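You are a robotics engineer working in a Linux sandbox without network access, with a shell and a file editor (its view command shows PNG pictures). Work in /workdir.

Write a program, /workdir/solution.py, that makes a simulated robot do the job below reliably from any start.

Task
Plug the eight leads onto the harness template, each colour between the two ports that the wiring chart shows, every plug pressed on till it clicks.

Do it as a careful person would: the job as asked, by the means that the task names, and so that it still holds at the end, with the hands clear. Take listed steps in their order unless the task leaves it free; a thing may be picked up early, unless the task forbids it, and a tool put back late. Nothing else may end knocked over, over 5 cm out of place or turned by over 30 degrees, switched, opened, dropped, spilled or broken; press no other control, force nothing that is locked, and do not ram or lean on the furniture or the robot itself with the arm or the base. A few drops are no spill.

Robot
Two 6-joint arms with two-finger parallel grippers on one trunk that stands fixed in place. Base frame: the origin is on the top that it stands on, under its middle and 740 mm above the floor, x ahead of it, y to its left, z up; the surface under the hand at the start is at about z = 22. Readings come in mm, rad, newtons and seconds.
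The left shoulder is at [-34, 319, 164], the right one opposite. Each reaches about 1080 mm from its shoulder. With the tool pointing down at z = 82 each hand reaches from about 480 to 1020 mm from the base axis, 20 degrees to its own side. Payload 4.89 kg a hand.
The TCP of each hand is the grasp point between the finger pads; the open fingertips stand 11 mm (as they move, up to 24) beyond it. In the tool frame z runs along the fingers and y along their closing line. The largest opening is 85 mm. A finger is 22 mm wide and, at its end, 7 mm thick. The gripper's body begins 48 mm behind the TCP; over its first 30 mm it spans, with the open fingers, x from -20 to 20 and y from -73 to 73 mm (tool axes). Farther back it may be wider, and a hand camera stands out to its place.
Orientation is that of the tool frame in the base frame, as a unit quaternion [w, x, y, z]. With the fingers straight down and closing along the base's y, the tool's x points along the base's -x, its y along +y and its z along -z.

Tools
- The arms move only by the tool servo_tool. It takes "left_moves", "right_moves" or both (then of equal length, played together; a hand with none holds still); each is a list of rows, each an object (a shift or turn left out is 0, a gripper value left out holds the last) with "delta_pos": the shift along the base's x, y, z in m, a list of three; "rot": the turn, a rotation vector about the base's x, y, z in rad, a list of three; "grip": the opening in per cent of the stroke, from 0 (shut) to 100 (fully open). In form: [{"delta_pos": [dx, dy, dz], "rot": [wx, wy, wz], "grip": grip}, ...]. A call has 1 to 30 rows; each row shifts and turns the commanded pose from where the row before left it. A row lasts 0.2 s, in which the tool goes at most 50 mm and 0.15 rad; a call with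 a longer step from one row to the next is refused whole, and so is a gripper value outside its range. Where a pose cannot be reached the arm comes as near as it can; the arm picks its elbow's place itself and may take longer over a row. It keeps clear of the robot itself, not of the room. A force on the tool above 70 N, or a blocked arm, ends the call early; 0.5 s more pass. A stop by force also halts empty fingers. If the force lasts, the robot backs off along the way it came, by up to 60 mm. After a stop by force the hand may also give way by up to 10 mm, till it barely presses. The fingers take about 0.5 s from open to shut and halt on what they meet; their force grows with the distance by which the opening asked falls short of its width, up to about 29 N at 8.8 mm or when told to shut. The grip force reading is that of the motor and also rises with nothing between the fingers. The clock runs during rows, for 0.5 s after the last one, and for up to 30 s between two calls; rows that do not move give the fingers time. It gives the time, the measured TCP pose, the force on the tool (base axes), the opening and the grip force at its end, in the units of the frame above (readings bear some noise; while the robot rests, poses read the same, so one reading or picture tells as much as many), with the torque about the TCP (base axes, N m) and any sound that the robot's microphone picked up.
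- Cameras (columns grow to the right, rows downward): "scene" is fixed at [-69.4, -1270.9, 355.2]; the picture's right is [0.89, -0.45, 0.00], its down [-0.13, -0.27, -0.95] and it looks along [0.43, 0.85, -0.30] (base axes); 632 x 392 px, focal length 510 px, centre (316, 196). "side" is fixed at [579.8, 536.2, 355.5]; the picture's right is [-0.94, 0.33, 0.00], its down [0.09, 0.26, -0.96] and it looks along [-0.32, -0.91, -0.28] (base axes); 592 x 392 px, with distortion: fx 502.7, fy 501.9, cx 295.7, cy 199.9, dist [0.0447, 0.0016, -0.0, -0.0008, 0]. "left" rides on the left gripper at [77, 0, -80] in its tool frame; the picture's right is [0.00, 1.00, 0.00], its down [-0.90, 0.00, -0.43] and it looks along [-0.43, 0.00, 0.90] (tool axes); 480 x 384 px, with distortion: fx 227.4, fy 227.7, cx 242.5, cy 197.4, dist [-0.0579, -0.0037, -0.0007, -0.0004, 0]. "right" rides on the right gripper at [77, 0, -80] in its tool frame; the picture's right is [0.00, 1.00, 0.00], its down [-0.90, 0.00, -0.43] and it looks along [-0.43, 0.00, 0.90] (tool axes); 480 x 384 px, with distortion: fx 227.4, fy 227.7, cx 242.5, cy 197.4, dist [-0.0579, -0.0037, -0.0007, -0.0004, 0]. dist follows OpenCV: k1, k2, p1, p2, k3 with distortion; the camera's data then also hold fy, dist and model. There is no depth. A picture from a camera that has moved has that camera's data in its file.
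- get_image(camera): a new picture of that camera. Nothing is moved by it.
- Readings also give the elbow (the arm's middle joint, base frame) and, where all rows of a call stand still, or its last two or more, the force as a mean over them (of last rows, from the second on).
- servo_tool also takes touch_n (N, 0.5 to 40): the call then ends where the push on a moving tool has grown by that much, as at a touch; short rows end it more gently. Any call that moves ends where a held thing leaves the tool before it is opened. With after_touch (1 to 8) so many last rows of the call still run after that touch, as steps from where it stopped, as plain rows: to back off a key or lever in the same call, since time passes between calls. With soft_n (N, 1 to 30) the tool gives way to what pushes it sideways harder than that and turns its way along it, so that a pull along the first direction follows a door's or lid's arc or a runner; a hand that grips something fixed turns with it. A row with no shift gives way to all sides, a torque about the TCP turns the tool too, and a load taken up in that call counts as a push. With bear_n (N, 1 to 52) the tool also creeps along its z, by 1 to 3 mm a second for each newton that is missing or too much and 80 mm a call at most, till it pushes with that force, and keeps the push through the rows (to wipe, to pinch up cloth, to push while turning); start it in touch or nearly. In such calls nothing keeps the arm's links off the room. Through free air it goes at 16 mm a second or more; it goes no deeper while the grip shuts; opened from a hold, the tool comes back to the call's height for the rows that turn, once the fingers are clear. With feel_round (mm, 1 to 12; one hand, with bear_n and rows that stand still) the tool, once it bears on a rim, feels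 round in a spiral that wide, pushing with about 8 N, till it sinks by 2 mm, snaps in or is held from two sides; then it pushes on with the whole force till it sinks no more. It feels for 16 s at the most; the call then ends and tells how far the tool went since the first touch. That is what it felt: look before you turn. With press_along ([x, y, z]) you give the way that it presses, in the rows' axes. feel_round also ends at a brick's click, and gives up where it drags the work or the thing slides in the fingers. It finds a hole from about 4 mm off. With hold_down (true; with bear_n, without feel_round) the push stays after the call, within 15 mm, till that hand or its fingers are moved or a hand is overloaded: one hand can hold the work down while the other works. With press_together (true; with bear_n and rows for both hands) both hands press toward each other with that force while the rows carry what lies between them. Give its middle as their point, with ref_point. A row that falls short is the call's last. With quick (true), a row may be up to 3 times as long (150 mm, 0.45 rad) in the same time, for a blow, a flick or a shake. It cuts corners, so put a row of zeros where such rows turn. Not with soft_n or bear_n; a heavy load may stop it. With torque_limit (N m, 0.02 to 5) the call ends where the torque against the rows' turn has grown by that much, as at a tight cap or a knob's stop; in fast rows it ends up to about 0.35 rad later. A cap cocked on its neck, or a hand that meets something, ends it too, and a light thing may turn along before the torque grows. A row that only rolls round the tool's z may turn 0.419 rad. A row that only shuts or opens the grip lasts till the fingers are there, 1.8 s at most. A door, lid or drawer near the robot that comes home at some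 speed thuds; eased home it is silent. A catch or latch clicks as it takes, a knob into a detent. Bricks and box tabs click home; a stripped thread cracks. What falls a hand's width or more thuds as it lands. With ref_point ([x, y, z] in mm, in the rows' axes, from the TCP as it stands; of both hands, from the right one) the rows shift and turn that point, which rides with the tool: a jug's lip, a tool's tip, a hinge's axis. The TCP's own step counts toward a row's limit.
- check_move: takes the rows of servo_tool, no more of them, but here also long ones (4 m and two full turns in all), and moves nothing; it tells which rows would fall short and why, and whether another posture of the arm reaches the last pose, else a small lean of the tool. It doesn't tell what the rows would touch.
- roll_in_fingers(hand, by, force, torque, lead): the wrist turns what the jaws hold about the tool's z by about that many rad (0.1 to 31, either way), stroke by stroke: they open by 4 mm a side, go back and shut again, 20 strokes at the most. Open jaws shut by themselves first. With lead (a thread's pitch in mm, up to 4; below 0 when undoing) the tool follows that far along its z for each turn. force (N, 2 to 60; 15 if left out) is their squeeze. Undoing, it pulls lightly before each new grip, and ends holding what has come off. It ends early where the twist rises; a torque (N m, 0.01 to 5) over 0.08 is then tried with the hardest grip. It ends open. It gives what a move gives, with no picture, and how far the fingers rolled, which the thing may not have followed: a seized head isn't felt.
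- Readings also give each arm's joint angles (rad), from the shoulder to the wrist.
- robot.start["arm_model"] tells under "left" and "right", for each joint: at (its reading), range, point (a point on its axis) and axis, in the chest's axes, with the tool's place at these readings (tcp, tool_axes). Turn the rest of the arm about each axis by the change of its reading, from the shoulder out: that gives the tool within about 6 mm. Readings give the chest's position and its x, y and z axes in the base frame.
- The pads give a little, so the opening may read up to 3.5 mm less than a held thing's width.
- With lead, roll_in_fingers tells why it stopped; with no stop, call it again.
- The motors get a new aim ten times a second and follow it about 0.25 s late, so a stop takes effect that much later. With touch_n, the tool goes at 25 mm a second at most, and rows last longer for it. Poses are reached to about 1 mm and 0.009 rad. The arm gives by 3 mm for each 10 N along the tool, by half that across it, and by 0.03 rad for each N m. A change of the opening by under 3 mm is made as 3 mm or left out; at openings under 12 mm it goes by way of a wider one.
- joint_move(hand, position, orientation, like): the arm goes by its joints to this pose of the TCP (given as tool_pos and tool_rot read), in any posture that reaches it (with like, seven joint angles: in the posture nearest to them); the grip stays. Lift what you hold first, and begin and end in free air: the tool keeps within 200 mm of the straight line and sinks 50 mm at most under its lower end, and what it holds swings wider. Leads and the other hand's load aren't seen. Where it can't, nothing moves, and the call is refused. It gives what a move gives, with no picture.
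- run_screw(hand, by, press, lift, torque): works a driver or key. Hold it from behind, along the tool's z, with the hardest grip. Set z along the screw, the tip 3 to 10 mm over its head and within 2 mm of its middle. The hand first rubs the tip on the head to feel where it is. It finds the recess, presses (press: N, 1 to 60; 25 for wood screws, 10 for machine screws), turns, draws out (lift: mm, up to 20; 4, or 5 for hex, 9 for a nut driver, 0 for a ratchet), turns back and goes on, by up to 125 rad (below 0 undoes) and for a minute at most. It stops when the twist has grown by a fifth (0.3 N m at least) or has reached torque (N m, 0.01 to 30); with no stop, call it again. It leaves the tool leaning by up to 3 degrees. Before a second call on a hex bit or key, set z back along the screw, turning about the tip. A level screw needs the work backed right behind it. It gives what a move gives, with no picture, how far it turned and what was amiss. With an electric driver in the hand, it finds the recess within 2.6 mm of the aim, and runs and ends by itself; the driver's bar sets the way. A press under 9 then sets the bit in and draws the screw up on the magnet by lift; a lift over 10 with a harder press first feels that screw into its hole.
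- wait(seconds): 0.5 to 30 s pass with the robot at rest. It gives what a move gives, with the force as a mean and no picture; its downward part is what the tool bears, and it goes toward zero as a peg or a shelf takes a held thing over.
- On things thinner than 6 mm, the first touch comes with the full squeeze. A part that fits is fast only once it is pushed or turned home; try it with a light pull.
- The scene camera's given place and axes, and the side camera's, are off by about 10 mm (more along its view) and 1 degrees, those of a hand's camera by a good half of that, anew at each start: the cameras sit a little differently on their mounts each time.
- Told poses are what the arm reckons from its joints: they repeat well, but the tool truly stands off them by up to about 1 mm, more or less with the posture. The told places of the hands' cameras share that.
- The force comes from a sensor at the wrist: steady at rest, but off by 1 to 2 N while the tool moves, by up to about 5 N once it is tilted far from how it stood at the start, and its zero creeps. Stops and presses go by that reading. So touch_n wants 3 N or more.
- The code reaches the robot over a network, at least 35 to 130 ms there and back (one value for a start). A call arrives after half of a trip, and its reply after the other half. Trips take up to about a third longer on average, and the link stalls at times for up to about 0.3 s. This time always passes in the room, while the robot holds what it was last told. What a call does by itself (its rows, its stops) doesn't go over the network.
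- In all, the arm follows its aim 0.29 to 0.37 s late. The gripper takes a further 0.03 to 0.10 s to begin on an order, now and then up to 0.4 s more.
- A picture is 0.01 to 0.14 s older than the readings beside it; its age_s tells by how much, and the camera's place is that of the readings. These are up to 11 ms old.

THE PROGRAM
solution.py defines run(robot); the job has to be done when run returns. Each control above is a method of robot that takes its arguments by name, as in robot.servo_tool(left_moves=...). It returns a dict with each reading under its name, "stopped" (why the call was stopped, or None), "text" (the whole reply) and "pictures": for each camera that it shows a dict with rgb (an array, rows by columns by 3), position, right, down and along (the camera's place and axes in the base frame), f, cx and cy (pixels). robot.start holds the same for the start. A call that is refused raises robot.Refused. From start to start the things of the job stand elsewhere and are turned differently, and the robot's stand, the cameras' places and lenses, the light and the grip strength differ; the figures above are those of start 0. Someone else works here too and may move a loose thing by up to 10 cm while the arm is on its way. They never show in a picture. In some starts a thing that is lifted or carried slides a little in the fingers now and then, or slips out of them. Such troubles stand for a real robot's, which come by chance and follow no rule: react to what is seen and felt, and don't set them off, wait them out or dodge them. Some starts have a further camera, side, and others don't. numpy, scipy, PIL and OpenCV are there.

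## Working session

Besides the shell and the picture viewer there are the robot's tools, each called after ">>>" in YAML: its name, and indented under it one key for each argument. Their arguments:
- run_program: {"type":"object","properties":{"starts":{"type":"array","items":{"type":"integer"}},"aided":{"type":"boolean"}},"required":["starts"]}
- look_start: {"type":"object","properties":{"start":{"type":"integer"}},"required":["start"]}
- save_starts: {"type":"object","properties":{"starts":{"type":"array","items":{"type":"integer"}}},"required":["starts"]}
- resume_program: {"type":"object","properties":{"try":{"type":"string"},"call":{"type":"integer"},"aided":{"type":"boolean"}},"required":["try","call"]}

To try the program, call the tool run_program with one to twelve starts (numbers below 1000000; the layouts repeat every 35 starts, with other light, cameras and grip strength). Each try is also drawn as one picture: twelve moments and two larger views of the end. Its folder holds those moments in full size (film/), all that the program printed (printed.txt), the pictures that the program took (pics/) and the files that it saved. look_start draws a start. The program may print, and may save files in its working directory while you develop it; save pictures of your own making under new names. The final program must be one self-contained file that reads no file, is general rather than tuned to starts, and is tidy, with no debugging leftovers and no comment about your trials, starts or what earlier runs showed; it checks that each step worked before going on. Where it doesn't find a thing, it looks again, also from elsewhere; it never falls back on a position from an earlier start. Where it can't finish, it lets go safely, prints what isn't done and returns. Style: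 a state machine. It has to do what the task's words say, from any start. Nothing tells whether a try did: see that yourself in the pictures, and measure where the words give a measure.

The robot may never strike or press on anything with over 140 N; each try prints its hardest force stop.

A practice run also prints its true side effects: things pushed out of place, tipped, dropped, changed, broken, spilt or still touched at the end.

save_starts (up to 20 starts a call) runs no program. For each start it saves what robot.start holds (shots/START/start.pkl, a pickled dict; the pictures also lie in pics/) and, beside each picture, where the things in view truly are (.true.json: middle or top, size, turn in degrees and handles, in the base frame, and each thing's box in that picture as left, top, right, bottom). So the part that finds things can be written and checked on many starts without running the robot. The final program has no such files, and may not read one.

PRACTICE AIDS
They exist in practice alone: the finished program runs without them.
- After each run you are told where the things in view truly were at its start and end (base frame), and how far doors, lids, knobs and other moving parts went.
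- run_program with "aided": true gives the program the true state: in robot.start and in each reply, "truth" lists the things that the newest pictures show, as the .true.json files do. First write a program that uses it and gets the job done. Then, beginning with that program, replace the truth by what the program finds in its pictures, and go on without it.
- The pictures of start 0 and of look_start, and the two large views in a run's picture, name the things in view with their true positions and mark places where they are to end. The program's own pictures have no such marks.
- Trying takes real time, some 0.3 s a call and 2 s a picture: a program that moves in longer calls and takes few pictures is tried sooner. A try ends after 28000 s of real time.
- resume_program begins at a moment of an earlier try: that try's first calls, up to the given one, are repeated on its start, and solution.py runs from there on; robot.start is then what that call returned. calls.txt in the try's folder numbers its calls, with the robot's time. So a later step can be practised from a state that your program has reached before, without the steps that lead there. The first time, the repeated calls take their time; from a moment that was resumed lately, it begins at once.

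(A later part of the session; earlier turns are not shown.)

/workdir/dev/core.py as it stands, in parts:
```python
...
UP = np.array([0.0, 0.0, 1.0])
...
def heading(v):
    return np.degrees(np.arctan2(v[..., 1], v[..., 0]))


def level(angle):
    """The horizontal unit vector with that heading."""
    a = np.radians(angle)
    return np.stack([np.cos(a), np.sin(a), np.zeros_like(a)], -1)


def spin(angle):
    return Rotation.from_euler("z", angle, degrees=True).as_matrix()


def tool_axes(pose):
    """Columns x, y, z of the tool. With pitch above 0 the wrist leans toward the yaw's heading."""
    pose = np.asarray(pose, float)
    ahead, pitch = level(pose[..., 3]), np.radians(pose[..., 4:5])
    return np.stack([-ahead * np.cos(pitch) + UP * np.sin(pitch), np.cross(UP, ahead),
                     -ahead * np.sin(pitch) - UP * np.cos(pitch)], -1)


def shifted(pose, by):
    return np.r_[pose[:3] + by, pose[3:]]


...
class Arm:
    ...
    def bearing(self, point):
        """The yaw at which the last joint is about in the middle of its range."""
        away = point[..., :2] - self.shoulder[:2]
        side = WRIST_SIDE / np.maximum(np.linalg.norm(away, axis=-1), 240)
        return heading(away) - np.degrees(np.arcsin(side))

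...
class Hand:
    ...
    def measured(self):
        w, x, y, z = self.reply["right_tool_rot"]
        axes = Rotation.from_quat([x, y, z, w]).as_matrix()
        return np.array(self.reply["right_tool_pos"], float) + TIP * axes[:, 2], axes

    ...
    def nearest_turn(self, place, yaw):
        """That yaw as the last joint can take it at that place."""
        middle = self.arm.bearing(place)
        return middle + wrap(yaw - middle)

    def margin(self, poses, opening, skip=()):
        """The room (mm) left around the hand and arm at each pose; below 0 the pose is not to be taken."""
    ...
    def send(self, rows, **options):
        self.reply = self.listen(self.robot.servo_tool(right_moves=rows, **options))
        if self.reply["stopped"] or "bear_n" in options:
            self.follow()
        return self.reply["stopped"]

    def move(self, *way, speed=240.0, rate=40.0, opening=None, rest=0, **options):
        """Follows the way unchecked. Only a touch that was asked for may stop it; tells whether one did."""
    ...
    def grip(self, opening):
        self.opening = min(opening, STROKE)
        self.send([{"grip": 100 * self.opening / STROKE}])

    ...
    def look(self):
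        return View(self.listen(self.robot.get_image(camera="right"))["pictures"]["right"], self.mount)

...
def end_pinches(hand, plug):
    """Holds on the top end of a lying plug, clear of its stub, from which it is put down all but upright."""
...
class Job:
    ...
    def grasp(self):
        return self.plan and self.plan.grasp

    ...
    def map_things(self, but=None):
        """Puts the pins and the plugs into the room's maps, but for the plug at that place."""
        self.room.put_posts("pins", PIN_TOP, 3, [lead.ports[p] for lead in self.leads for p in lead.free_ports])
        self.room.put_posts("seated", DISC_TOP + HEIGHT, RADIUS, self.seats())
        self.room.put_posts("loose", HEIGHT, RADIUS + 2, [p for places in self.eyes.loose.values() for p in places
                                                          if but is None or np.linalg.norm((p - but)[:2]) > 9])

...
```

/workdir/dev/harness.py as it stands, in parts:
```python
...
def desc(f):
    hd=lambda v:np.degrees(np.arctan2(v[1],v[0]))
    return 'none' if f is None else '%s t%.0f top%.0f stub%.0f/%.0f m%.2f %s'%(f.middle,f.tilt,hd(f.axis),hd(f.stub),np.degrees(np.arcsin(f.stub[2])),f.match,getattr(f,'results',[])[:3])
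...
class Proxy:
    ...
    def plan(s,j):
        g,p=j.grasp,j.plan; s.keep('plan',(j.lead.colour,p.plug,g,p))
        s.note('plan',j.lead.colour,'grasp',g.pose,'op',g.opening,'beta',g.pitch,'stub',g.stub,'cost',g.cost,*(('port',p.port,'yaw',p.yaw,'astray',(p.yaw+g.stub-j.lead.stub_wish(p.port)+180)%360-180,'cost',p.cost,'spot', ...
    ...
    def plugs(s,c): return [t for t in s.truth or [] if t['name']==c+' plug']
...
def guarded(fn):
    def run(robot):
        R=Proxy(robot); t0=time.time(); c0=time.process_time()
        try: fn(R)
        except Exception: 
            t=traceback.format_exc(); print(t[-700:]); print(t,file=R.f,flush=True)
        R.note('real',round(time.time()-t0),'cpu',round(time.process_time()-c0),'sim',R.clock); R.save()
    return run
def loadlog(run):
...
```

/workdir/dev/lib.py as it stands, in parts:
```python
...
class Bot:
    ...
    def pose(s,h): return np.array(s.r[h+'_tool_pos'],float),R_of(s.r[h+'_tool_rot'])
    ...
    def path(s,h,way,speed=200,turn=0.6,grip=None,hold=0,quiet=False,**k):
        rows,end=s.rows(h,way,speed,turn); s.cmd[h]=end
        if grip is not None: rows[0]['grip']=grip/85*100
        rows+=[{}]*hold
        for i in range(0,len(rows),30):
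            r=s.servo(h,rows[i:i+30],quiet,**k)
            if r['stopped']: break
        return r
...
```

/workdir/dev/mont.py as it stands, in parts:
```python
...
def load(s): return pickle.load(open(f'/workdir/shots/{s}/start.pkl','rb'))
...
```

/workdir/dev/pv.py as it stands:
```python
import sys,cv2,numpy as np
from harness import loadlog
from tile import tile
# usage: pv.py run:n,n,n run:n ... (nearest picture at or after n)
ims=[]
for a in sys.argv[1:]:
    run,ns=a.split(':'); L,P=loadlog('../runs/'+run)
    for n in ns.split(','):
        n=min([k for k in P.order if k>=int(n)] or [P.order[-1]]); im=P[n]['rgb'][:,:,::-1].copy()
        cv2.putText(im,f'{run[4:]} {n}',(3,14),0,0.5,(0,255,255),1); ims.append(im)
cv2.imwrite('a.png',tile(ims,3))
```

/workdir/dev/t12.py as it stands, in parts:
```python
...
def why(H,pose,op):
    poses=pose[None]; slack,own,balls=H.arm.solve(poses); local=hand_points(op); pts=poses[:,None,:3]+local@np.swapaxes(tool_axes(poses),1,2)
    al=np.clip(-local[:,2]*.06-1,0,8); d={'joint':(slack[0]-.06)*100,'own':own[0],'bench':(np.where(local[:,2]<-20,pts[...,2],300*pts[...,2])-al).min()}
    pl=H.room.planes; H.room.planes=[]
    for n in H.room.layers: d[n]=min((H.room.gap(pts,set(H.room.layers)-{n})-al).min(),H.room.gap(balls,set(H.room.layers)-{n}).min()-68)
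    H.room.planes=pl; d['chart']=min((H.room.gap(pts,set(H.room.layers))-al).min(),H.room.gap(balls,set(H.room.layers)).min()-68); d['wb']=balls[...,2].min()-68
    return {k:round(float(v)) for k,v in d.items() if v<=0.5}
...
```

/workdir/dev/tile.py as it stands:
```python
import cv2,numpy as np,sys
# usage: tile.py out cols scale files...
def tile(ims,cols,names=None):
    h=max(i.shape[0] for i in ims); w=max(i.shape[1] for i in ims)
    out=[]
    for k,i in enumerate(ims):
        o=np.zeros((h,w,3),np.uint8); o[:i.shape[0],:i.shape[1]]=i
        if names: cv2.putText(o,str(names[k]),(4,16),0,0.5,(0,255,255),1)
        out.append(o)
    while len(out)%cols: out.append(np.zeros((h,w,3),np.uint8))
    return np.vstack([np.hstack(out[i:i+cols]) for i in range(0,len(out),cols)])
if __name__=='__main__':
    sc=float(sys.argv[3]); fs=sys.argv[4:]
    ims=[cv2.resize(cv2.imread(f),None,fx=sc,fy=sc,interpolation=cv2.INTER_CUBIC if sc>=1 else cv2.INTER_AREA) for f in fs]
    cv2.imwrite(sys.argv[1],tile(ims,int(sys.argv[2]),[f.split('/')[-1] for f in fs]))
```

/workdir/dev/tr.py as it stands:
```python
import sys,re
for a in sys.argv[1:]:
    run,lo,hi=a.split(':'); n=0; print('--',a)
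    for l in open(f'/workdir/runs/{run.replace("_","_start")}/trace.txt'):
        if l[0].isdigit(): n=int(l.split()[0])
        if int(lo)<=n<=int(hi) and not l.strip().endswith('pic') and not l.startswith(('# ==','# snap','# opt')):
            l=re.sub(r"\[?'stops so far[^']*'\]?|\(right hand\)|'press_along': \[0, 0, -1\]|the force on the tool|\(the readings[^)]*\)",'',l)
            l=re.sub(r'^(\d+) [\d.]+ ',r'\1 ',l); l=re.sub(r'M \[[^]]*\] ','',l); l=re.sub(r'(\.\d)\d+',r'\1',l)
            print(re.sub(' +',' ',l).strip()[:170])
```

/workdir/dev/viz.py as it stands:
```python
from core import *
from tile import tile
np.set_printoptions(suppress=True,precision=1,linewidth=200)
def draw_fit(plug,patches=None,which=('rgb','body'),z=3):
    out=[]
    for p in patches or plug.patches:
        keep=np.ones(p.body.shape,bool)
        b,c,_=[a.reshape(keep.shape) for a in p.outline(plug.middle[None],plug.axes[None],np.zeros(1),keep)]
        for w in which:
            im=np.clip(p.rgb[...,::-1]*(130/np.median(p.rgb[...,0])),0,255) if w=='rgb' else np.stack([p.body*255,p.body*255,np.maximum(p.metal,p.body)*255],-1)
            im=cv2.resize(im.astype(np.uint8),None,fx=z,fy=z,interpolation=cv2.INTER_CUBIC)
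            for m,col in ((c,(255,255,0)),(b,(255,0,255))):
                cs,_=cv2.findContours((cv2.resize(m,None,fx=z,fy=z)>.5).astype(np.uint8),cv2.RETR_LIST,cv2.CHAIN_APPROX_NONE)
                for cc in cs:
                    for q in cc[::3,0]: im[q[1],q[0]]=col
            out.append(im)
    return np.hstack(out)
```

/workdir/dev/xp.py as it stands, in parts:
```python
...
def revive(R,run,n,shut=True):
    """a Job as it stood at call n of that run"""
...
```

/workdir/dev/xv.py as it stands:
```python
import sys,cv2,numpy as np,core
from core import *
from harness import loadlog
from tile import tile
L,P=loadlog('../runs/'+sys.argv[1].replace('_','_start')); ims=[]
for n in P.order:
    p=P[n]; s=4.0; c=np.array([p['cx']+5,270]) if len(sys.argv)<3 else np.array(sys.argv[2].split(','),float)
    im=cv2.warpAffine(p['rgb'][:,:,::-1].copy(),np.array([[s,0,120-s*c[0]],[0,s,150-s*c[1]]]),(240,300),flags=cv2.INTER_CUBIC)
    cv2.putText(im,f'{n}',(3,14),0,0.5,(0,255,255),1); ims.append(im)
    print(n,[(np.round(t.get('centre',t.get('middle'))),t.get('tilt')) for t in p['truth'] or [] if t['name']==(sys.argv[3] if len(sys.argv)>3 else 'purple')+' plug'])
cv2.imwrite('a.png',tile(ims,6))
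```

```bash
cd /workdir/dev; python xv.py 022_46 247,285; python -c "
import pickle
L=pickle.load(open('../runs/018_start46/log.pkl','rb')); print([e for e in L if e[0]=='cal'][0][2])
L=pickle.load(open('../runs/022_start46/log.pkl','rb')); print([t for t in L[3][3] if 'purple' in t['name']])"
```

```text
4 [(array([ 214., -125.,   12.]), 21), (array([ 272., -271.,   37.]), 2)]
6 [(array([ 219., -126.,   10.]), 2), (array([ 272., -271.,   37.]), 2)]
10 [(array([ 272., -375.,   49.]), 1), (array([ 272., -271.,   37.]), 2)]
32 [(array([ 272., -371.,   48.]), 1), (array([ 272., -271.,   37.]), 1)]
54 [(array([ 273., -372.,   48.]), 2), (array([ 272., -271.,   37.]), 1)]
76 [(array([ 273., -373.,   48.]), 3), (array([ 272., -271.,   37.]), 1)]
98 [(array([ 274., -374.,   48.]), 4), (array([ 272., -271.,   37.]), 1)]
120 [(array([ 274., -374.,   48.]), 5), (array([ 272., -271.,   37.]), 1)]
142 [(array([ 275., -376.,   49.]), 5), (array([ 272., -271.,   37.]), 0)]
164 [(array([ 275., -377.,   49.]), 6), (array([ 272., -271.,   37.]), 0)]
(array([ 3.71332827e+02, -3.83699570e+02,  2.28843488e+01, -3.32206983e-02]), array([-3.54675515e+00,  9.31468561e-02,  2.14033481e+00,  1.00679373e-02,
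       -1.46888995e-04,  1.15560041e-02]), array([1.       , 1.0526316, 1.1794872], dtype=float32))
[{'name': 'purple lead', 'centre': [229.0, -329.0, 41.0], 'corners': [[215.0, -370.0, 51.0], [263.0, -372.0, 51.0], [263.0, -270.0, 41.0], [226.0, -288.0, 27.0]], 'top_z': 60.0}, {'name': 'purple plug', 'centre': [272.0, -371.0, 48.0], 'size': [22.0, 16.0, 20.0], 'yaw': -171.0, 'tilt': 1, 'foot_top_z': [38.0, 59.0]}, {'name': 'purple plug', 'centre': [272.0, -271.0, 37.0], 'size': [22.0, 16.0, 20.0], 'yaw': 178.0, 'tilt': 1, 'foot_top_z': [27.0, 48.0]}]
```

View /workdir/dev/a.png

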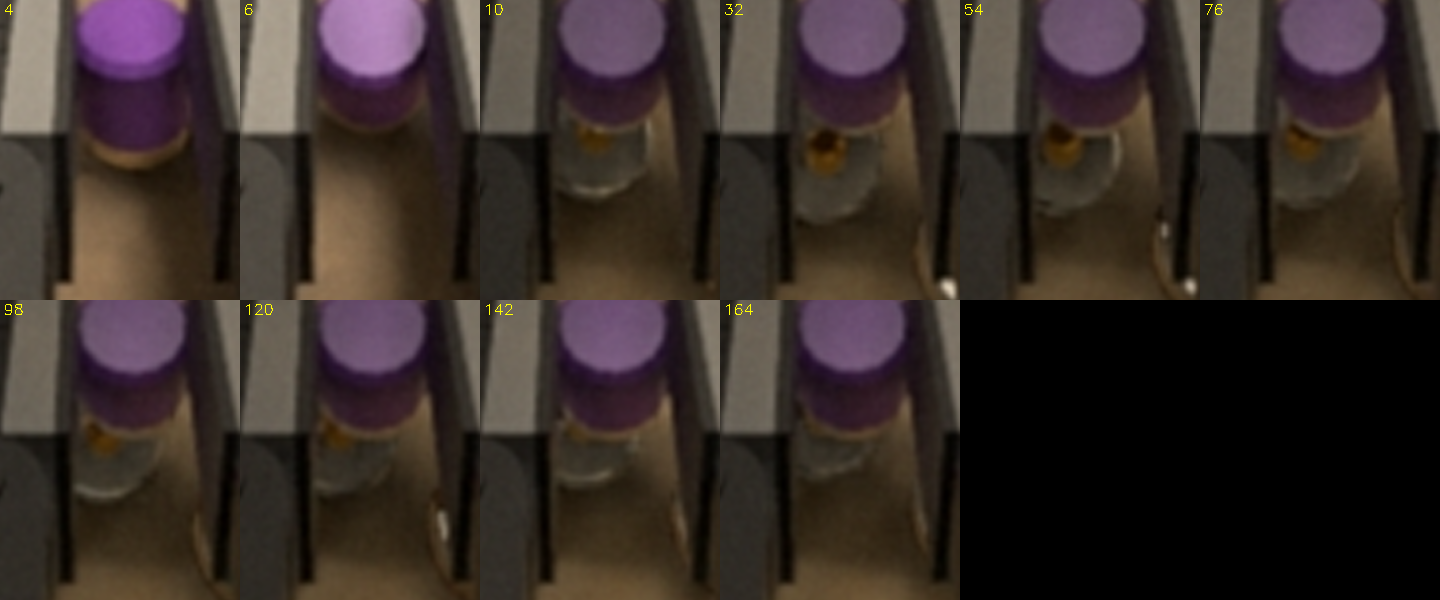

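```bash
cd /workdir/dev; cat > x5.py <<'E'
import sys; sys.path.insert(0,"/workdir/dev")
from xp import *
def go(R):
    J=revive(R,'018_46',274); H=J.hand; g=J.grasp; plug=J.plan.plug
    ax=tool_axes(g.pose); piv=(plug.at(18)-g.pose[:3])@ax
    def at(p,yaw,pitch): return np.r_[p-tool_axes([0,0,0,yaw,pitch])@piv,yaw,pitch]
    def true():
        H.look(); t=[t for t in R.plugs('purple') if abs(t['centre'][1]+271)>9][0]; return np.array(t['centre'])-3*level(float(t['yaw'])),t['tilt']
    pin=np.array([274.6,-379,0]); port=J.lead.ports['tone']
    for force,reach,dx,dy in [(5,4,0,0),(5,4,2,0),(5,4,-2,0),(5,4,0,2.5),(8,4,2,1),(8,4,-2,1),(5,6,3.5,0),(5,6,-3.5,0),(3,6,3,2)]:
        spot=np.array([190.,-300,0]); yaw=20.
        if R.n: H.move(at(spot+UP*75,-10,64),speed=100)
        else: H.move(at(np.array([215,-170,60]),yaw,30),speed=100)
        spot=np.array([215.,-150,0]); yaw=-11.
        H.move(at(spot+UP*75,yaw,64),at(spot+UP*25,yaw,64),speed=100,rest=2)
        H.move(at(spot+UP*15,yaw,64),speed=12,touch_n=3)
        H.send([{}]*3+[{'delta_pos':list(level(yaw)*0.0015)}]*6,bear_n=9,press_along=[0,0,-1])
        tip,a=H.measured(); mouth=(np.r_[(tip+a@piv)[:2],0]-tip)@a
        def over(p,yaw,pitch=64): return np.r_[p-tool_axes([0,0,0,yaw,pitch])@mouth,yaw,pitch]
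        H.move(shifted(H.pose,60*UP)); yaw=-60.
        H.move(over(port+UP*60,yaw),speed=100,rest=2); H.move(over(port+UP*12,yaw),speed=25,rest=2)
        p,t0=true(); err=(p-pin)*[1,1,0]
        H.move(shifted(H.pose,-err+spin(yaw)@[dx,dy,0]),rest=2); H.move(shifted(H.pose,-8*UP),speed=8,touch_n=3); c=R.clock; start=H.pose.copy()
        s=H.send([{}]*3,bear_n=force,feel_round=reach,press_along=[0,0,-1]); p,t=true(); tip,a=H.measured()
        print(force,reach,dx,dy,'err',err@spin(yaw),'tilt',t0,'->',t,'plug',(p-pin)@spin(yaw),'moved',(H.pose-start)[:3]@spin(yaw),'F',H.force,H.width,'t%.0f'%(R.clock-c),(s or '')[30:70])
        if H.width<12: break
        H.move(shifted(H.pose,12*UP),speed=25); H.move(shifted(H.pose,40*UP))
run=harness.guarded(go)
E
cp x5.py ../solution.py
```

```text
(no output)
```

>>> resume_program:
  try: "018_start46"
  call: 274
  aided: true

```text
start 46: the program ran to its end; ended at 747 s after 73 calls; force stops 0; side effects: none; picture: runs/023_start46/film.png
truly, at the start (base frame, mm): white lead middle [255.0, -82.0, 6.0]; white plug middle [178.0, -119.0, 10.0], turned 57.0 degrees; white plug middle [338.0, -101.0, 10.0], turned 136.0 degrees; yellow lead middle [263.0, -788.0, 4.0]; yellow plug middle [169.0, -779.0, 10.0], turned 50.0 degrees; yellow plug middle [364.0, -774.0, 8.0], turned -159.0 degrees; blue lead middle [282.0, -605.0, 4.0]; blue plug middle [144.0, -654.0, 10.0], turned 43.0 degrees; blue plug middle [427.0, -625.0, 10.0], turned 149.0 degrees; green lead middle [259.0, -725.0, 5.0]; green plug middle [166.0, -730.0, 9.0], turned 162.0 degrees; green plug middle [386.0, -738.0, 10.0], turned 159.0 degrees; purple lead middle [376.0, 16.0, 5.0]; purple plug middle [285.0, 0.0,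 8.0], turned 68.0 degrees; purple plug middle [465.0, -18.0, 10.0], turned 110.0 degrees; orange lead middle [279.0, -695.0, 4.0]
truly, at the end (base frame, mm): white lead middle [406.0, -209.0, 31.0]; white plug middle [352.0, -226.0, 37.0], turned 79.0 degrees; white plug middle [431.0, -261.0, 37.0], turned 45.0 degrees; yellow lead middle [431.0, -301.0, 37.0]; yellow plug middle [354.0, -270.0, 37.0], turned 18.0 degrees; yellow plug middle [432.0, -384.0, 38.0], turned 25.0 degrees; blue lead middle [282.0, -605.0, 4.0]; blue plug middle [144.0, -654.0, 10.0], turned 43.0 degrees; blue plug middle [427.0, -625.0, 10.0], turned 149.0 degrees; green lead middle [259.0, -725.0, 5.0]; green plug middle [166.0, -730.0, 9.0], turned 162.0 degrees; green plug middle [386.0, -738.0, 10.0], turned 159.0 degrees; purple lead middle [198.0, -238.0, 17.0]; purple plug middle [188.0, -163.0, 8.0], turned -119.0 degrees; purple plug middle [272.0, -271.0, 37.0], turned 178.0 degrees; orange lead middle [279.0, -695.0, 4.0]
5 4 0 0 err [-4.2  1.7  0. ] tilt 1 -> 5 plug [  0.2 -10.2  37. ] moved [  0.2 -11.   -7.3] F [0.1 0.2 4.5] 15.6 t15  it sank and bears again, or is held fro
5 4 2 0 err [-4.3  1.7  0. ] tilt 1 -> 2 plug [-0.4  0.6 43. ] moved [-2.2  0.7 -0.7] F [0.4 0.1 4.7] 15.6 t17 
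5 4 -2 0 err [-4.   0.4  0. ] tilt 0 -> 11 plug [-1.8  0.3 43. ] moved [-0.2 -1.3 -1.1] F [0.5 0.2 5.5] 15.6 t17 
5 4 0 2.5 err [-5.   0.9  0. ] tilt 0 -> 11 plug [ 2.  -3.1 44. ] moved [ 4.  -6.1 -0.7] F [0.2 0.9 4.8] 15.6 t17 
8 4 2 1 err [-10.3   1.7   0. ] tilt 28 -> 25 plug [ 4.3  1.3 42. ] moved [ 1.8  1.3 -4.8] F [ 0.5 -1.4  8.7] 15.6 t12  it sank and bears again, or is held fro
Traceback (most recent call last):
  File "/workdir/dev/harness.py", line 45, in run
    try: fn(R)
         ~~^^^
  File "solution.py", line 16, in go
    H.move(at(spot+UP*15,yaw,64),speed=12,touch_n=3)
    ~~~~~~^^^^^^^^^^^^^^^^^^^^^^^^^^^^^^^^^^^^^^^^^^
  File "/workdir/dev/core.py", line 840, in move
    raise Stuck(stopped)
core.Stuck: stopped in row 4 (right hand): the held thing left the tool; the commanded pose is now the measured one
```

```bash
cd /workdir/dev; cat > k2.py <<'E'
from xp import *
import pickle
class R: pass
st=pickle.load(open('../shots/11/start.pkl','rb')); R.start=st; R.note=lambda *a:None
J=revive(R,'018_46',274); H=J.hand
for p in ([215,-150,150],[230,-200,200],[260,-220,220],[300,-150,150]):
  print(p)
  for pitch in (80,90,100,110,120,135):
    yaws=H.nearest_turn(np.array(p,float),np.arange(-180,180,10.))
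    print(pitch,''.join('#' if m>3 else '.' for m in H.margin([np.r_[p,y,pitch] for y in yaws],20)))
print('    '+''.join('%-6d'%y for y in range(-180,180,60)))
E
python k2.py
```

```text
[215, -150, 150]
80 ............###################.....
90 ............###################.....
100 ...................##.......#.......
110 ....................................
120 ....................................
135 ....................................
[230, -200, 200]
80 .............#################......
90 .............#################......
100 .............#################......
110 ...............#....#####...###.....
120 ....................................
135 ....................................
[260, -220, 220]
80 ............#################.......
90 ............#################.......
100 ............#################.......
110 .............################.......
120 ......................#.######......
135 ....................................
[300, -150, 150]
80 .........#####################......
90 .........#######....##########......
100 ..........#.........................
110 ....................................
120 ....................................
135 ....................................
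    -180  -120  -60   0     60    120   
```

```bash
cd /workdir/dev; cat > x6.py <<'E'
import sys; sys.path.insert(0,"/workdir/dev")
from xp import *
def go(R):
    J=revive(R,'018_46',274); H=J.hand; g=J.grasp; plug=J.plan.plug
    ax=tool_axes(g.pose); piv=(plug.at(18)-g.pose[:3])@ax
    def at(p,yaw,pitch): return np.r_[p-tool_axes([0,0,0,yaw,pitch])@piv,yaw,pitch]
    def say(t): H.look(); print(t,R.n,H.pose,H.force,H.width,(H.reply['stopped'] or '')[:100],[(t.get('tilt')) for t in R.plugs('purple')])
    spot=np.array([215.,-123,0]); yaw=-11.
    def flat():
        H.move(at(spot+UP*45,yaw,64),speed=100,rest=2)
        H.move(at(spot+UP*15,yaw,64),speed=12,touch_n=3)
        H.send([{}]*3+[{'delta_pos':list(level(yaw)*0.0015)}]*6,bear_n=9,press_along=[0,0,-1]); say('drag')
    flat()
    H.move(at(spot+UP*60,yaw,64),[250,-190,170,45,70],[255,-200,205,55,90],[255,-205,210,60,120],speed=100,rest=8); say('over')
    H.move([255,-200,205,55,90],[250,-190,170,45,70],at(spot+UP*60,yaw,64),speed=100,rest=2)
    flat()
    H.grip(22); say('open')
    H.send([{}]*5); say('wait')
    H.move(shifted(H.pose,25*UP),speed=25,rest=2); say('lifted')
run=harness.guarded(go)
E
cp x6.py ../solution.py
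```

```text
(no output)
```

>>> resume_program:
  try: "018_start46"
  call: 274
  aided: true

```text
start 46: the program ran to its end; ended at 580 s after 17 calls; force stops 0; side effects: none; picture: runs/024_start46/film.png
truly, at the start (base frame, mm): white lead middle [255.0, -82.0, 6.0]; white plug middle [178.0, -119.0, 10.0], turned 57.0 degrees; white plug middle [338.0, -101.0, 10.0], turned 136.0 degrees; yellow lead middle [263.0, -788.0, 4.0]; yellow plug middle [169.0, -779.0, 10.0], turned 50.0 degrees; yellow plug middle [364.0, -774.0, 8.0], turned -159.0 degrees; blue lead middle [282.0, -605.0, 4.0]; blue plug middle [144.0, -654.0, 10.0], turned 43.0 degrees; blue plug middle [427.0, -625.0, 10.0], turned 149.0 degrees; green lead middle [259.0, -725.0, 5.0]; green plug middle [166.0, -730.0, 9.0], turned 162.0 degrees; green plug middle [386.0, -738.0, 10.0], turned 159.0 degrees; purple lead middle [376.0, 16.0, 5.0]; purple plug middle [285.0, 0.0, 8.0], turned 68.0 degrees; purple plug middle [465.0, -18.0, 10.0], turned 110.0 degrees; orange lead middle [279.0, -695.0, 4.0]
truly, at the end (base frame, mm): white lead middle [406.0, -209.0, 31.0]; white plug middle [352.0, -226.0, 37.0], turned 79.0 degrees; white plug middle [431.0, -261.0, 37.0], turned 45.0 degrees; yellow lead middle [431.0, -301.0, 37.0]; yellow plug middle [354.0, -270.0, 37.0], turned 18.0 degrees; yellow plug middle [432.0, -384.0, 38.0], turned 25.0 degrees; blue lead middle [282.0, -605.0, 4.0]; blue plug middle [144.0, -654.0, 10.0], turned 43.0 degrees; blue plug middle [427.0, -625.0, 10.0], turned 149.0 degrees; green lead middle [259.0, -725.0, 5.0]; green plug middle [166.0, -730.0, 9.0], turned 162.0 degrees; green plug middle [386.0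, -738.0, 10.0], turned 159.0 degrees; purple lead middle [232.0, -206.0, 41.0]; purple plug middle [221.0, -119.0, 15.0], turned -123.0 degrees; purple plug middle [272.0, -271.0, 37.0], turned 177.0 degrees; orange lead middle [279.0, -695.0, 4.0]
drag 4 [ 215.2 -122.6   22.8  -11.1   64.4] [-0.3  2.5  6. ] 16.1  [2, 2]
over 6 [ 255.5 -205.2  207.9   59.8  119.4] [ 4.1  2.  -3.3] 16.1  [54, 2]
drag 11 [ 214.3 -123.    22.9  -10.7   64.6] [-4.   1.5  8.9] 16.1  [3, 2]
open 13 [ 214.3 -123.    22.9  -10.7   64.6] [ 2.2  0.3 -0.9] 22.1  [14, 2]
wait 15 [ 214.3 -123.    22.9  -10.7   64.6] [ 2.2  0.4 -1. ] 21.6  [14, 2]
lifted 17 [ 217.  -124.    45.   -10.8   64.1] [ 2.7  0.4 -1.5] 21.6  [46, 2]
```

View /workdir/runs/024_start46/film.png

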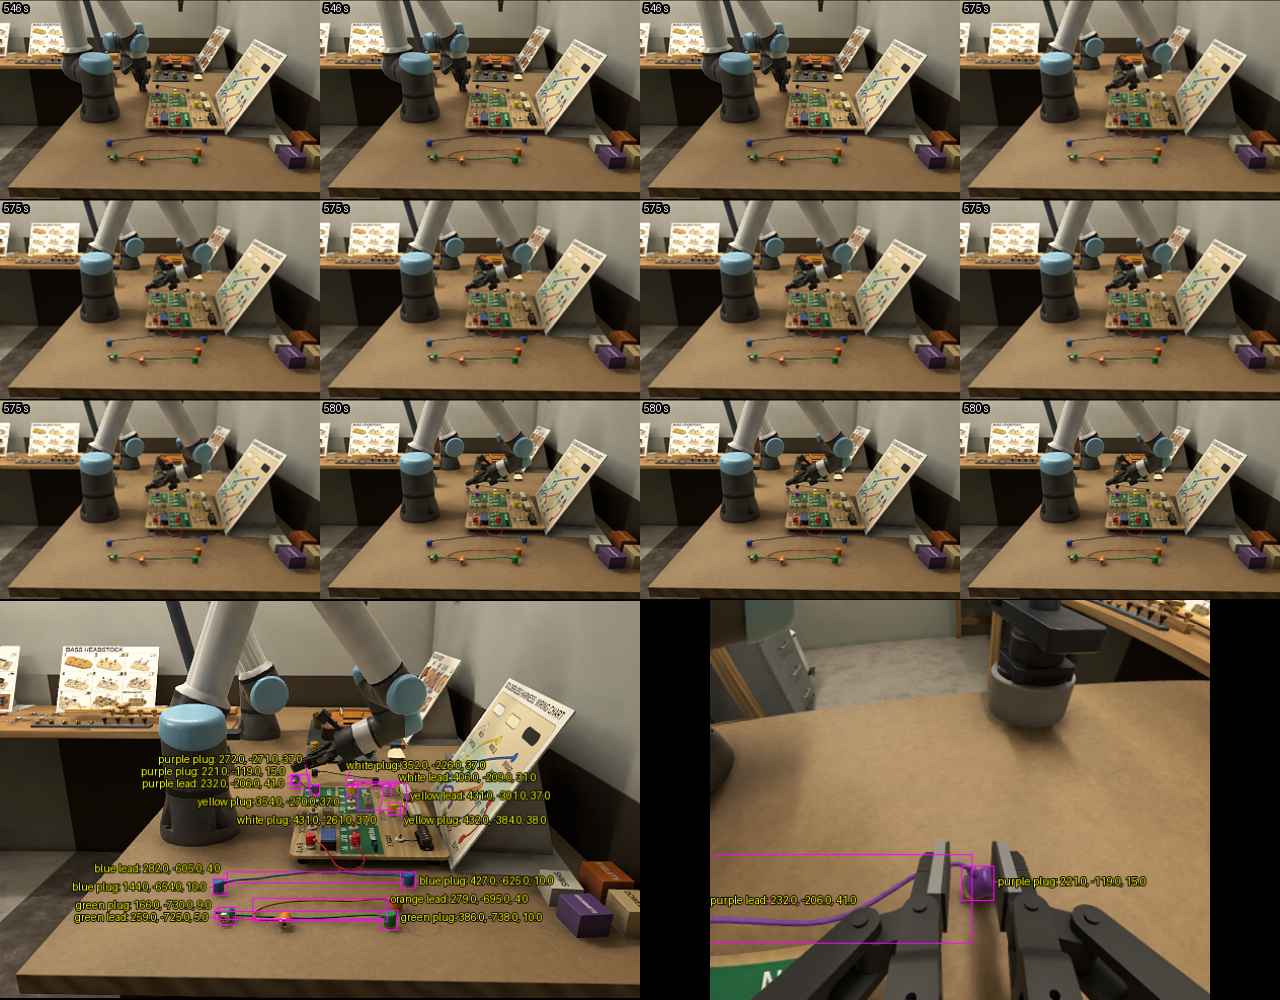

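```bash
cd /workdir/dev; cat > x7.py <<'E'
import sys; sys.path.insert(0,"/workdir/dev")
from xp import *
WIG=()
def go(R):
    J=revive(R,'018_46',274); H=J.hand; g=J.grasp; plug=J.plan.plug; lead=J.lead
    ax=tool_axes(g.pose); piv=(plug.at(18)-g.pose[:3])@ax+[0,0,3]
    def at(p,yaw,pitch): return np.r_[p-tool_axes([0,0,0,yaw,pitch])@piv,yaw,pitch]
    def say(t): H.look(); print(t,R.n,H.pose,H.force,H.width,(H.reply['stopped'] or '')[:60],[(t.get('tilt'),t['yaw']) for t in R.plugs('purple')][0])
    out=level(115.); A=lead.anchor*[1,1,0]; yaw=115-180+88.
    def flat(r):
        spot=A+r*out
        H.move(at(spot+UP*25,yaw,64),speed=60,rest=2)
        H.move(at(spot+UP*15,yaw,64),speed=12,touch_n=3)
        H.send([{}]*3+[{'delta_pos':list(level(yaw)*0.0015)}]*6,bear_n=9,press_along=[0,0,-1]); say('drag')
    H.move(at(A+170*out+UP*45,yaw,64),speed=100); flat(170)
    H.move(at(A+185*out+UP*44,yaw,64),speed=60,rest=3); say('before')
    H.move(at(A+240*out+UP*44,yaw,64),speed=8,touch_n=3); H.send([{}]*3); say('taut')
    tip,a=H.measured(); r=np.linalg.norm((tip+a@piv-A)[:2]); print('r',r,lead.length)
    for w in WIG:
        H.move(at(A+(r-2-14*(1-np.cos(np.radians(w))))*out+UP*44,yaw+w,64),speed=60,rest=1); say('wig')
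    flat(r-14)
    H.grip(26); say('open')
    H.move(shifted(H.pose,32*UP),speed=25,rest=2); say('lifted')
    H.move([215,-60,80,yaw,20],opening=85,rest=2); say('view')
run=harness.guarded(go)
E
cp x7.py ../solution.py
```

```text
(no output)
```

>>> resume_program:
  try: "018_start46"
  call: 274
  aided: true

```text
start 46: the program ran to its end; ended at 576 s after 20 calls; force stops 0; side effects: none; picture: runs/025_start46/film.png
truly, at the start (base frame, mm): white lead middle [255.0, -82.0, 6.0]; white plug middle [178.0, -119.0, 10.0], turned 57.0 degrees; white plug middle [338.0, -101.0, 10.0], turned 136.0 degrees; yellow lead middle [263.0, -788.0, 4.0]; yellow plug middle [169.0, -779.0, 10.0], turned 50.0 degrees; yellow plug middle [364.0, -774.0, 8.0], turned -159.0 degrees; blue lead middle [282.0, -605.0, 4.0]; blue plug middle [144.0, -654.0, 10.0], turned 43.0 degrees; blue plug middle [427.0, -625.0, 10.0], turned 149.0 degrees; green lead middle [259.0, -725.0, 5.0]; green plug middle [166.0, -730.0, 9.0], turned 162.0 degrees; green plug middle [386.0, -738.0, 10.0], turned 159.0 degrees; purple lead middle [376.0, 16.0, 5.0]; purple plug middle [285.0, 0.0, 8.0], turned 68.0 degrees; purple plug middle [465.0, -18.0, 10.0], turned 110.0 degrees; orange lead middle [279.0, -695.0, 4.0]
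truly, at the end (base frame, mm): white lead middle [406.0, -209.0, 31.0]; white plug middle [352.0, -226.0, 37.0], turned 79.0 degrees; white plug middle [431.0, -261.0, 37.0], turned 45.0 degrees; yellow lead middle [431.0, -301.0, 37.0]; yellow plug middle [354.0, -270.0, 37.0], turned 18.0 degrees; yellow plug middle [432.0, -384.0, 38.0], turned 25.0 degrees; blue lead middle [282.0, -605.0, 4.0]; blue plug middle [144.0, -654.0, 10.0], turned 43.0 degrees; blue plug middle [427.0, -625.0, 10.0], turned 149.0 degrees; green lead middle [259.0, -725.0, 5.0]; green plug middle [166.0, -730.0, 9.0], turned 162.0 degrees; green plug middle [386.0, -738.0, 10.0], turned 159.0 degrees; purple lead middle [220.0, -192.0, 29.0]; purple plug middle [201.0, -94.0, 10.0], turned -90.0 degrees; purple plug middle [272.0, -270.0, 37.0], turned 171.0 degrees; orange lead middle [279.0, -695.0, 4.0]
drag 5 [ 204.6 -114.    22.7   22.7   64.4] [-0.4  2.7  4.2] 16.1  (1, -89.0)
before 7 [ 194.  -104.6   48.9   23.3   63.6] [ 3.4  0.4 -2.2] 16.1  (1, -89.0)
taut 10 [185.2 -86.9  50.7  22.9  63.4] [ 4.3 -1.1 -2.5] 16.1  (2, -89.0)
r 203.5457454920006 216.00000000000003
drag 14 [195.7 -96.7  23.   23.4  64.8] [-1.5 -1.9  5.9] 16.1  (2, -88.0)
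open 16 [195.7 -96.7  23.   23.4  64.8] [ 3.4  0.6 -2.2] 25.6  (0, -90.0)
lifted 18 [198.1 -95.9  52.3  23.4  64.2] [ 3.6  0.8 -2.4] 25.6  (0, -90.0)
view 20 [215.3 -59.8  80.6  22.9  19.9] [ 1.3  0.5 -1.1] 84.8  (0, -90.0)
```

```bash
cd /workdir/dev; cat > av.py <<'E'
import sys,cv2,numpy as np
from harness import loadlog
from tile import tile
L,P=loadlog('../runs/'+sys.argv[1].replace('_','_start')); ims=[]
for n in P.order[-int(sys.argv[2]) if len(sys.argv)>2 else 0:]:
    im=cv2.resize(P[n]['rgb'][:,:,::-1].copy(),(360,288),interpolation=cv2.INTER_AREA); cv2.putText(im,f'{n}',(3,14),0,0.5,(0,255,255),1); ims.append(im)
cv2.imwrite('a.png',tile(ims,4))
E
python av.py 025_46
```

```text
(no output)
```

View /workdir/dev/a.png

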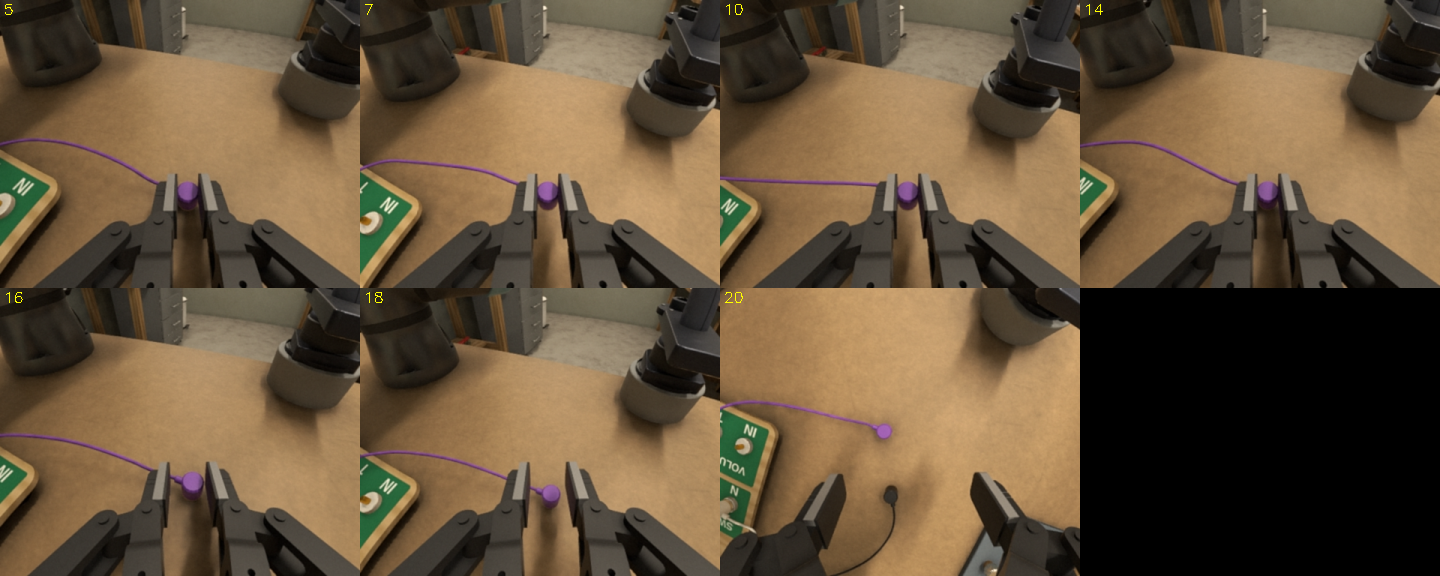

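```bash
cd /workdir/dev; cat > k3.py <<'E'
from xp import *
from t12 import why
import pickle,sys
def at(run,n):
    class R: pass
    R.start=pickle.load(open(f'../shots/{int(run[4:])%35}/start.pkl','rb')); R.note=lambda *a:None
    return revive(R,run,n)
if __name__=='__main__':
  for a in sys.argv[1:]:
    run,ns=a.split(':')
    for n in ns.split(','):
        J=at(run,int(n)); H=J.hand; p=J.plan.plug; J.map_things(but=p.middle)
        yaw=H.nearest_turn(p.middle,heading(p.axis)+180); ax=tool_axes([0,0,0,yaw,-6]); edge=p.at(15.8); tip=np.r_[edge[:2],8]+11*ax[:,0]+3.7*ax[:,2]
        print(run,n,J.lead.colour,harness.desc(p)[:60],'yaw',round(yaw),'bear',round(H.arm.bearing(p.middle)),why(H,np.r_[tip,yaw,-6],24),len(end_pinches(H,p)),'plan',J.grasp.pitch,J.grasp.cover)
E
grep -n "^# plan" ../runs/018_start51/trace.txt | head -6 | cut -c1-200; python k3.py 018_51:100,130,160,190,300 018_46:253,700 018_47:850,870,890,1150,1200,1250,630
```

```text
75:# plan blue grasp [ 568.2 -644.8    4.7  -89.1    0.6] op 36.0 beta 0.0 stub -155.77 cost 2.56 port switch b yaw 161.23 astray 0.0 cost 5.59 spot [514.8 -92.6   0. ]
116:# plan blue grasp [ 508.1 -108.9    3.2 -133.7    0. ] op 36.0 beta 0.0 stub 0.0 cost 0.0 aside [ 490.1  -72.9    2.5 -109.6    0. ] 24.63
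146:# plan blue grasp [491.7 -73.4   3.2  72.4   0. ] op 36.0 beta 0.0 stub -180.11 cost 0.0 aside [ 518.7 -100.4    2.6   26.4    0. ] 25.11
176:# plan blue grasp [ 521.6 -102.9    3.2 -148.3    0. ] op 36.0 beta 0.0 stub -0.2 cost 0.2 aside [ 494.6  -75.9    2.6 -111.2    0. ] 25.08
206:# plan blue grasp [496.5 -76.1   3.2  67.7   0. ] op 36.0 beta 0.0 stub -180.06 cost 0.0 aside [ 523.5 -103.1    2.7   23.8    0. ] 25.1
236:# plan blue grasp [ 524.3 -105.5    6.2   29.   -20. ] op 36.0 beta -20.0 stub -180.22 cost 1.0 aside [497.3 -78.5   5.8  67.3 -20. ] 25.89
018_51 100 blue [ 508.1 -108.9    8.8] t91 top-44 stub-134/0 m0.87 [(203, 91 yaw 136 bear 21 {} 2 plan 0.0 0.0
018_51 130 blue [ 521.6 -102.9    8.8] t91 top-58 stub-148/-8 m0.85 [(229, 9 yaw 122 bear 21 {'chart': -3} 0 plan 0.0 0.0
018_51 160 blue [ 524.3 -105.5    8.9] t93 top-61 stub-151/-4 m0.87 [(206, 9 yaw 119 bear 20 {'chart': -4} 0 plan -20.0 0.0
018_51 190 blue [498.6 -78.6   8.9] t91 top-23 stub-113/-4 m0.86 [(216, 91), yaw 157 bear 24 {} 2 plan 0.0 0.0
018_51 300 blue [491.6 -76.5   8.9] t92 top-13 stub-103/-0 m0.86 [(217, 92), yaw 167 bear 25 {} 2 plan 0.0 0.0
018_46 253 purple [ 180.5 -145.1    9.1] t91 top-120 stub-30/3 m0.90 [(146, 91 yaw 60 bear 40 {'own': -3} 0 plan 0.0 0.0
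018_46 700 orange [ 419.3 -657.6    8.9] t89 top90 stub180/5 m0.85 [(226, 89), yaw -90 bear -52 {} 2 plan 0.0 0.0
018_47 850 white [ 391.8 -127.3    9. ] t90 top103 stub13/-17 m0.90 [(123, 90 yaw -77 bear 24 {} 2 plan 0.0 0.0
018_47 870 white [ 391.4 -123.9    9.3] t89 top75 stub-15/-15 m0.89 [(137, 89 yaw -105 bear 24 {} 2 plan 0.0 0.0
018_47 890 white [ 366.6 -130.7    9.3] t89 top71 stub-18/-16 m0.90 [(124, 89 yaw -109 bear 25 {} 2 plan 66 4.0
018_47 1150 black [ 539.7 -743.9   11.6] t1 top110 stub-138/0 m0.94 [(94, 1),  yaw -70 bear -47 {} 2 plan 2.8308763702343586e-17 13.50000000550052
018_47 1200 black [ 409.9 -667.2    7.5] t90 top4 stub94/-11 m0.88 [(183, 90), yaw -176 bear -53 {} 2 plan 66 4.0
018_47 1250 black [ 374.4 -635.9    7.6] t90 top-23 stub67/36 m0.82 [(296, 90) yaw -203 bear -55 {'loose': -4} 0 plan 0.0 0.0
018_47 630 green [ 408.3 -127.4    9. ] t91 top30 stub-59/18 m0.91 [(127, 91) yaw -150 bear 23 {'joint': -3} 0 plan 0.0 0.0
```

```bash
cd /workdir/dev; python tr.py 018_42:50:135 | cut -c1-150
```

```text
-- 018_42:50:135
50 7 [449.5, -652.9, 96.2] F [-0.6, 0.2, 0.4] op 85.1 0.1
52 3 [524.5, -674.2, 81.1] F [-0.6, 0.2, 0.6] op 85.1 0.1
54 5 [506.4, -583.1, 71.0] F [-0.4, 0.2, 0.7] op 85.1 0.1
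# exam blue [ 438. -583.2 11. ] [ 437.1 -584.6 12.6] t1 top-14 stub140/1 m0.9 [(136, 1), (301, 92), (371, 92)]
# plan blue grasp [ 142.7 -562.3 12.5 11.8 45.5] op 30.0 beta 45.0 stub 20.0 cost 3.1 port switch b yaw -14.4 astray 0.0 cost 3.7 spot [482.3 -69.6 0.
56 12 [159.3, -559.3, 64.5] F [0.6, 0.8, 0.4] op 30.4 0.1
57 8 {'touch_n': 6} [159.2, -558.3, 29.5] F [0.3, 1.2, 0.8] op 30.4 0.0
58 1 [159.3, -558.3, 29.6] F [0.5, 1.3, 1.1] op 16.0 36.3
60 2 {'touch_n': 7} [164.9, -554.8, 69.5] F [0.7, 0.8, 0.0] op 16.0 36.6
# layout 8 [array([ 134.3, -654.2, 52.5, 11.8, 45.5])]
61 6 {'touch_n': 7} [150.6, -650.1, 69.8] F [1.0, 1.4, 0.5] op 16.0 37.0
63 10 {'touch_n': 7} [245.5, -627.8, 246.3] F [0.5, 1.9, -2.3] op 16.0 36.7 stopped in row 5 : TOUCH
# !! LAY_OUT blue the cord is caught
# setting [ 151.5 -706.8 12.4 3.6 45. ] from (array([ 140.9, -652.3, 40.3]), array([ 437.1, -584.6, 12.6]))
65 5 {'touch_n': 7} [168.7, -706.3, 50.2] F [0.5, 1.2, 0.6] op 16.0 36.8
66 8 {'touch_n': 3} [168.8, -706.3, 31.2] F [0.1, 0.6, 1.4] op 16.0 36.7 stopped in row 8 : TOUCH
# set at 1.6
68 1 [168.8, -706.3, 31.1] F [0.3, 0.8, 0.9] op 30.4 0.0
69 3 [168.9, -706.2, 63.5] F [0.2, 0.8, 0.3] op 30.4 0.0
70 11 [321.1, -740.0, 176.2] F [-0.6, 0.6, 0.0] op 84.7 0.1
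72 4 [318.2, -690.4, 70.5] F [-0.6, 0.8, 0.2] op 84.7 0.0
74 3 [325.8, -623.1, 70.3] F [-0.5, -0.1, 0.0] op 84.7 0.1
76 4 [211.0, -658.6, 80.5] F [0.2, 0.0, 0.2] op 84.7 0.1
# exam blue [ 284.4 -575.7 11. ] [ 284.5 -577.8 12.9] t0 top-115 stub21/0 m0.7 [(380, 0), (389, 92), (442, 90)]
78 2 [224.7, -699.5, 95.5] F [-0.4, 0.0, 0.2] op 84.7 0.0
80 4 [110.2, -749.2, 96.6] F [0.6, 0.1, 0.1] op 84.7 0.0
82 5 [151.8, -821.9, 70.5] F [-0.4, 1.1, 0.3] op 84.7 0.0
# exam blue [ 156.7 -706.8 11. ] [ 158.7 -706.1 13.2] t4 top-99 stub26/2 m0.8 [(189, 4), (355, 90), (389, 91)]
# plan blue grasp [ 284. -583.8 3.2 85.4 0. ] op 36.0 beta 0.0 stub -64.8 cost 6.4 aside [ 256.8 -628.8 2.4 84.1 0. ] 34.0
84 22 [283.6, -583.9, 62.8] F [-0.1, -0.4, 0.1] op 36.1 0.1
85 8 {'touch_n': 6} [283.6, -583.8, 44.8] F [-0.2, -0.7, 1.6] op 36.1 0.1 stopped in row 6 : TOUCH
# !! PICK blue the fingers met something on their way down
87 1 [283.5, -583.6, 44.8] F [-0.2, -0.2, 0.7] op 44.1 0.0
88 8 [283.4, -583.4, 124.8] F [-0.1, -0.2, 0.0] op 44.1 0.0
89 3 [289.3, -513.4, 112.2] F [-0.1, -0.8, 0.6] op 84.7 0.1
91 2 [283.7, -489.4, 113.3] F [0.0, -0.8, 0.1] op 84.7 0.2
93 4 [249.6, -538.6, 82.0] F [-0.2, 0.4, 0.0] op 84.7 0.1
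95 3 [327.7, -543.7, 82.6] F [-1.1, 0.1, -0.2] op 84.7 0.0
# exam blue [ 284.9 -577.2 11. ] [ 284.9 -578.1 12.7] t1 top1 stub47/-1 m0.7 [(411, 1), (437, 97), (448, 91)]
97 8 [259.0, -648.7, 73.3] F [0.3, 0.2, 0.6] op 84.7 0.0
99 5 [138.7, -636.8, 96.9] F [0.4, -0.4, 0.0] op 84.7 0.0
101 4 [236.6, -724.3, 66.5] F [-0.2, -0.1, 0.3] op 84.7 0.1
# exam blue [ 158.7 -706.1 13.2] [ 158.4 -706.2 13.1] t7 top-86 stub27/3 m0.8 [(181, 7), (339, 89), (393, 89)]
# plan blue grasp [ 283.9 -584.1 6.2 80.6 -20. ] op 30.0 beta -20.0 stub -33.2 cost 6.4 aside [ 257.5 -629.1 5.8 86.3 -20. ] 33.8
103 8 [281.9, -592.4, 64.6] F [-0.4, 0.4, 0.0] op 30.0 0.0
104 8 {'touch_n': 6} [283.0, -592.6, 29.8] F [-0.6, 0.6, 0.5] op 30.0 0.0
105 1 [283.0, -592.6, 29.8] F [-0.5, 0.6, 0.3] op 16.0 36.9
107 1 {'touch_n': 7} [283.4, -604.4, 31.4] F [-0.2, 1.0, 0.5] op 16.0 36.6
108 2 {'touch_n': 7} [282.9, -604.1, 42.0] F [-0.7, 0.4, 0.0] op 16.0 36.9 stopped in row 2 : TOUCH
# !! PICK blue the cord is caught
# setting [ 257.5 -629.1 5.8 86.3 -20. ] from (array([ 284.9, -578.1, 12.7]), array([ 322.2, -537.7, 12.7]))
110 1 {'touch_n': 7} [256.8, -637.7, 47.4] F [0.1, 0.8, -0.4] op 16.0 37.1
111 8 {'touch_n': 3} [257.3, -638.2, 32.4] F [-0.7, 0.7, 1.1] op 16.0 36.8 stopped in row 8 : TOUCH
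# set at 3.8
113 1 [257.2, -638.1, 32.3] F [-0.6, 0.8, 0.3] op 30.4 0.2
114 3 [256.8, -637.7, 64.8] F [-0.3, 0.5, 0.0] op 30.4 0.0
115 18 [259.5, -709.9, 112.0] F [-0.3, 0.4, 0.1] op 85.1 0.1
117 2 [282.1, -709.2, 82.0] F [-0.5, 0.3, 0.5] op 85.1 0.0
119 3 [220.1, -679.4, 64.3] F [-0.1, 0.1, 0.6] op 85.1 0.0
121 4 [161.7, -782.3, 65.0] F [0.3, 0.3, 0.3] op 85.1 0.1
# exam blue [ 159.5 -700.5 11. ] [ 160.5 -699.4 12.9] t3 top-80 stub32/1 m0.8 [(186, 3), (351, 90), (360, 93)]
# plan blue grasp [ 160.7 -699.3 4.9 32.2 -1.3] op 30.0 beta -0.0 stub 0.0 cost -0.1 port switch b yaw 5.6 astray 0.0 cost 0.5 spot [482.3 -69.6 0. ]
123 11 [160.5, -698.4, 64.4] F [-0.2, -0.1, 0.2] op 30.4 0.3
124 8 {'touch_n': 6} [160.4, -700.0, 29.5] F [-0.1, -0.2, 0.7] op 30.0 0.0
125 1 [160.4, -700.1, 29.5] F [-0.0, -0.1, 0.8] op 16.0 36.7
127 2 {'touch_n': 7} [163.3, -694.8, 68.8] F [-0.1, -0.1, -0.3] op 16.0 36.4
# layout 8 []
128 8 {'touch_n': 7} [182.1, -680.3, 215.5] F [0.0, 0.3, -0.3] op 16.0 36.8 stopped in row 4 : TOUCH
# !! LAY_OUT blue the cord is caught
# setting [ 160.5 -735.4 4. 73.3 -0. ] from (array([ 160.5, -699.4, 12.9]), array([ 186. , -650.5, 0. ]))
130 5 {'touch_n': 7} [164.0, -726.7, 76.8] F [-0.1, -0.2, 0.4] op 16.0 37.1
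131 1 {'touch_n': 7} [160.1, -735.9, 48.3] F [0.2, 0.2, 0.6] op 16.0 37.1
132 8 {'touch_n': 3} [160.0, -736.3, 29.4] F [-0.2, -0.8, 1.3] op 16.0 36.3 stopped in row 8 : TOUCH
# set at 1.1
134 1 [160.0, -736.2, 29.3] F [-0.0, -0.3, 0.6] op 29.6 0.0
135 3 [160.2, -736.1, 61.6] F [0.1, 0.0, -0.2] op 29.6 0.0
```

```bash
cd /workdir/dev; python pv.py 018_start42:42,62,64,73,75,92,1213,1236 018_start47:752
```

```text
(no output)
```

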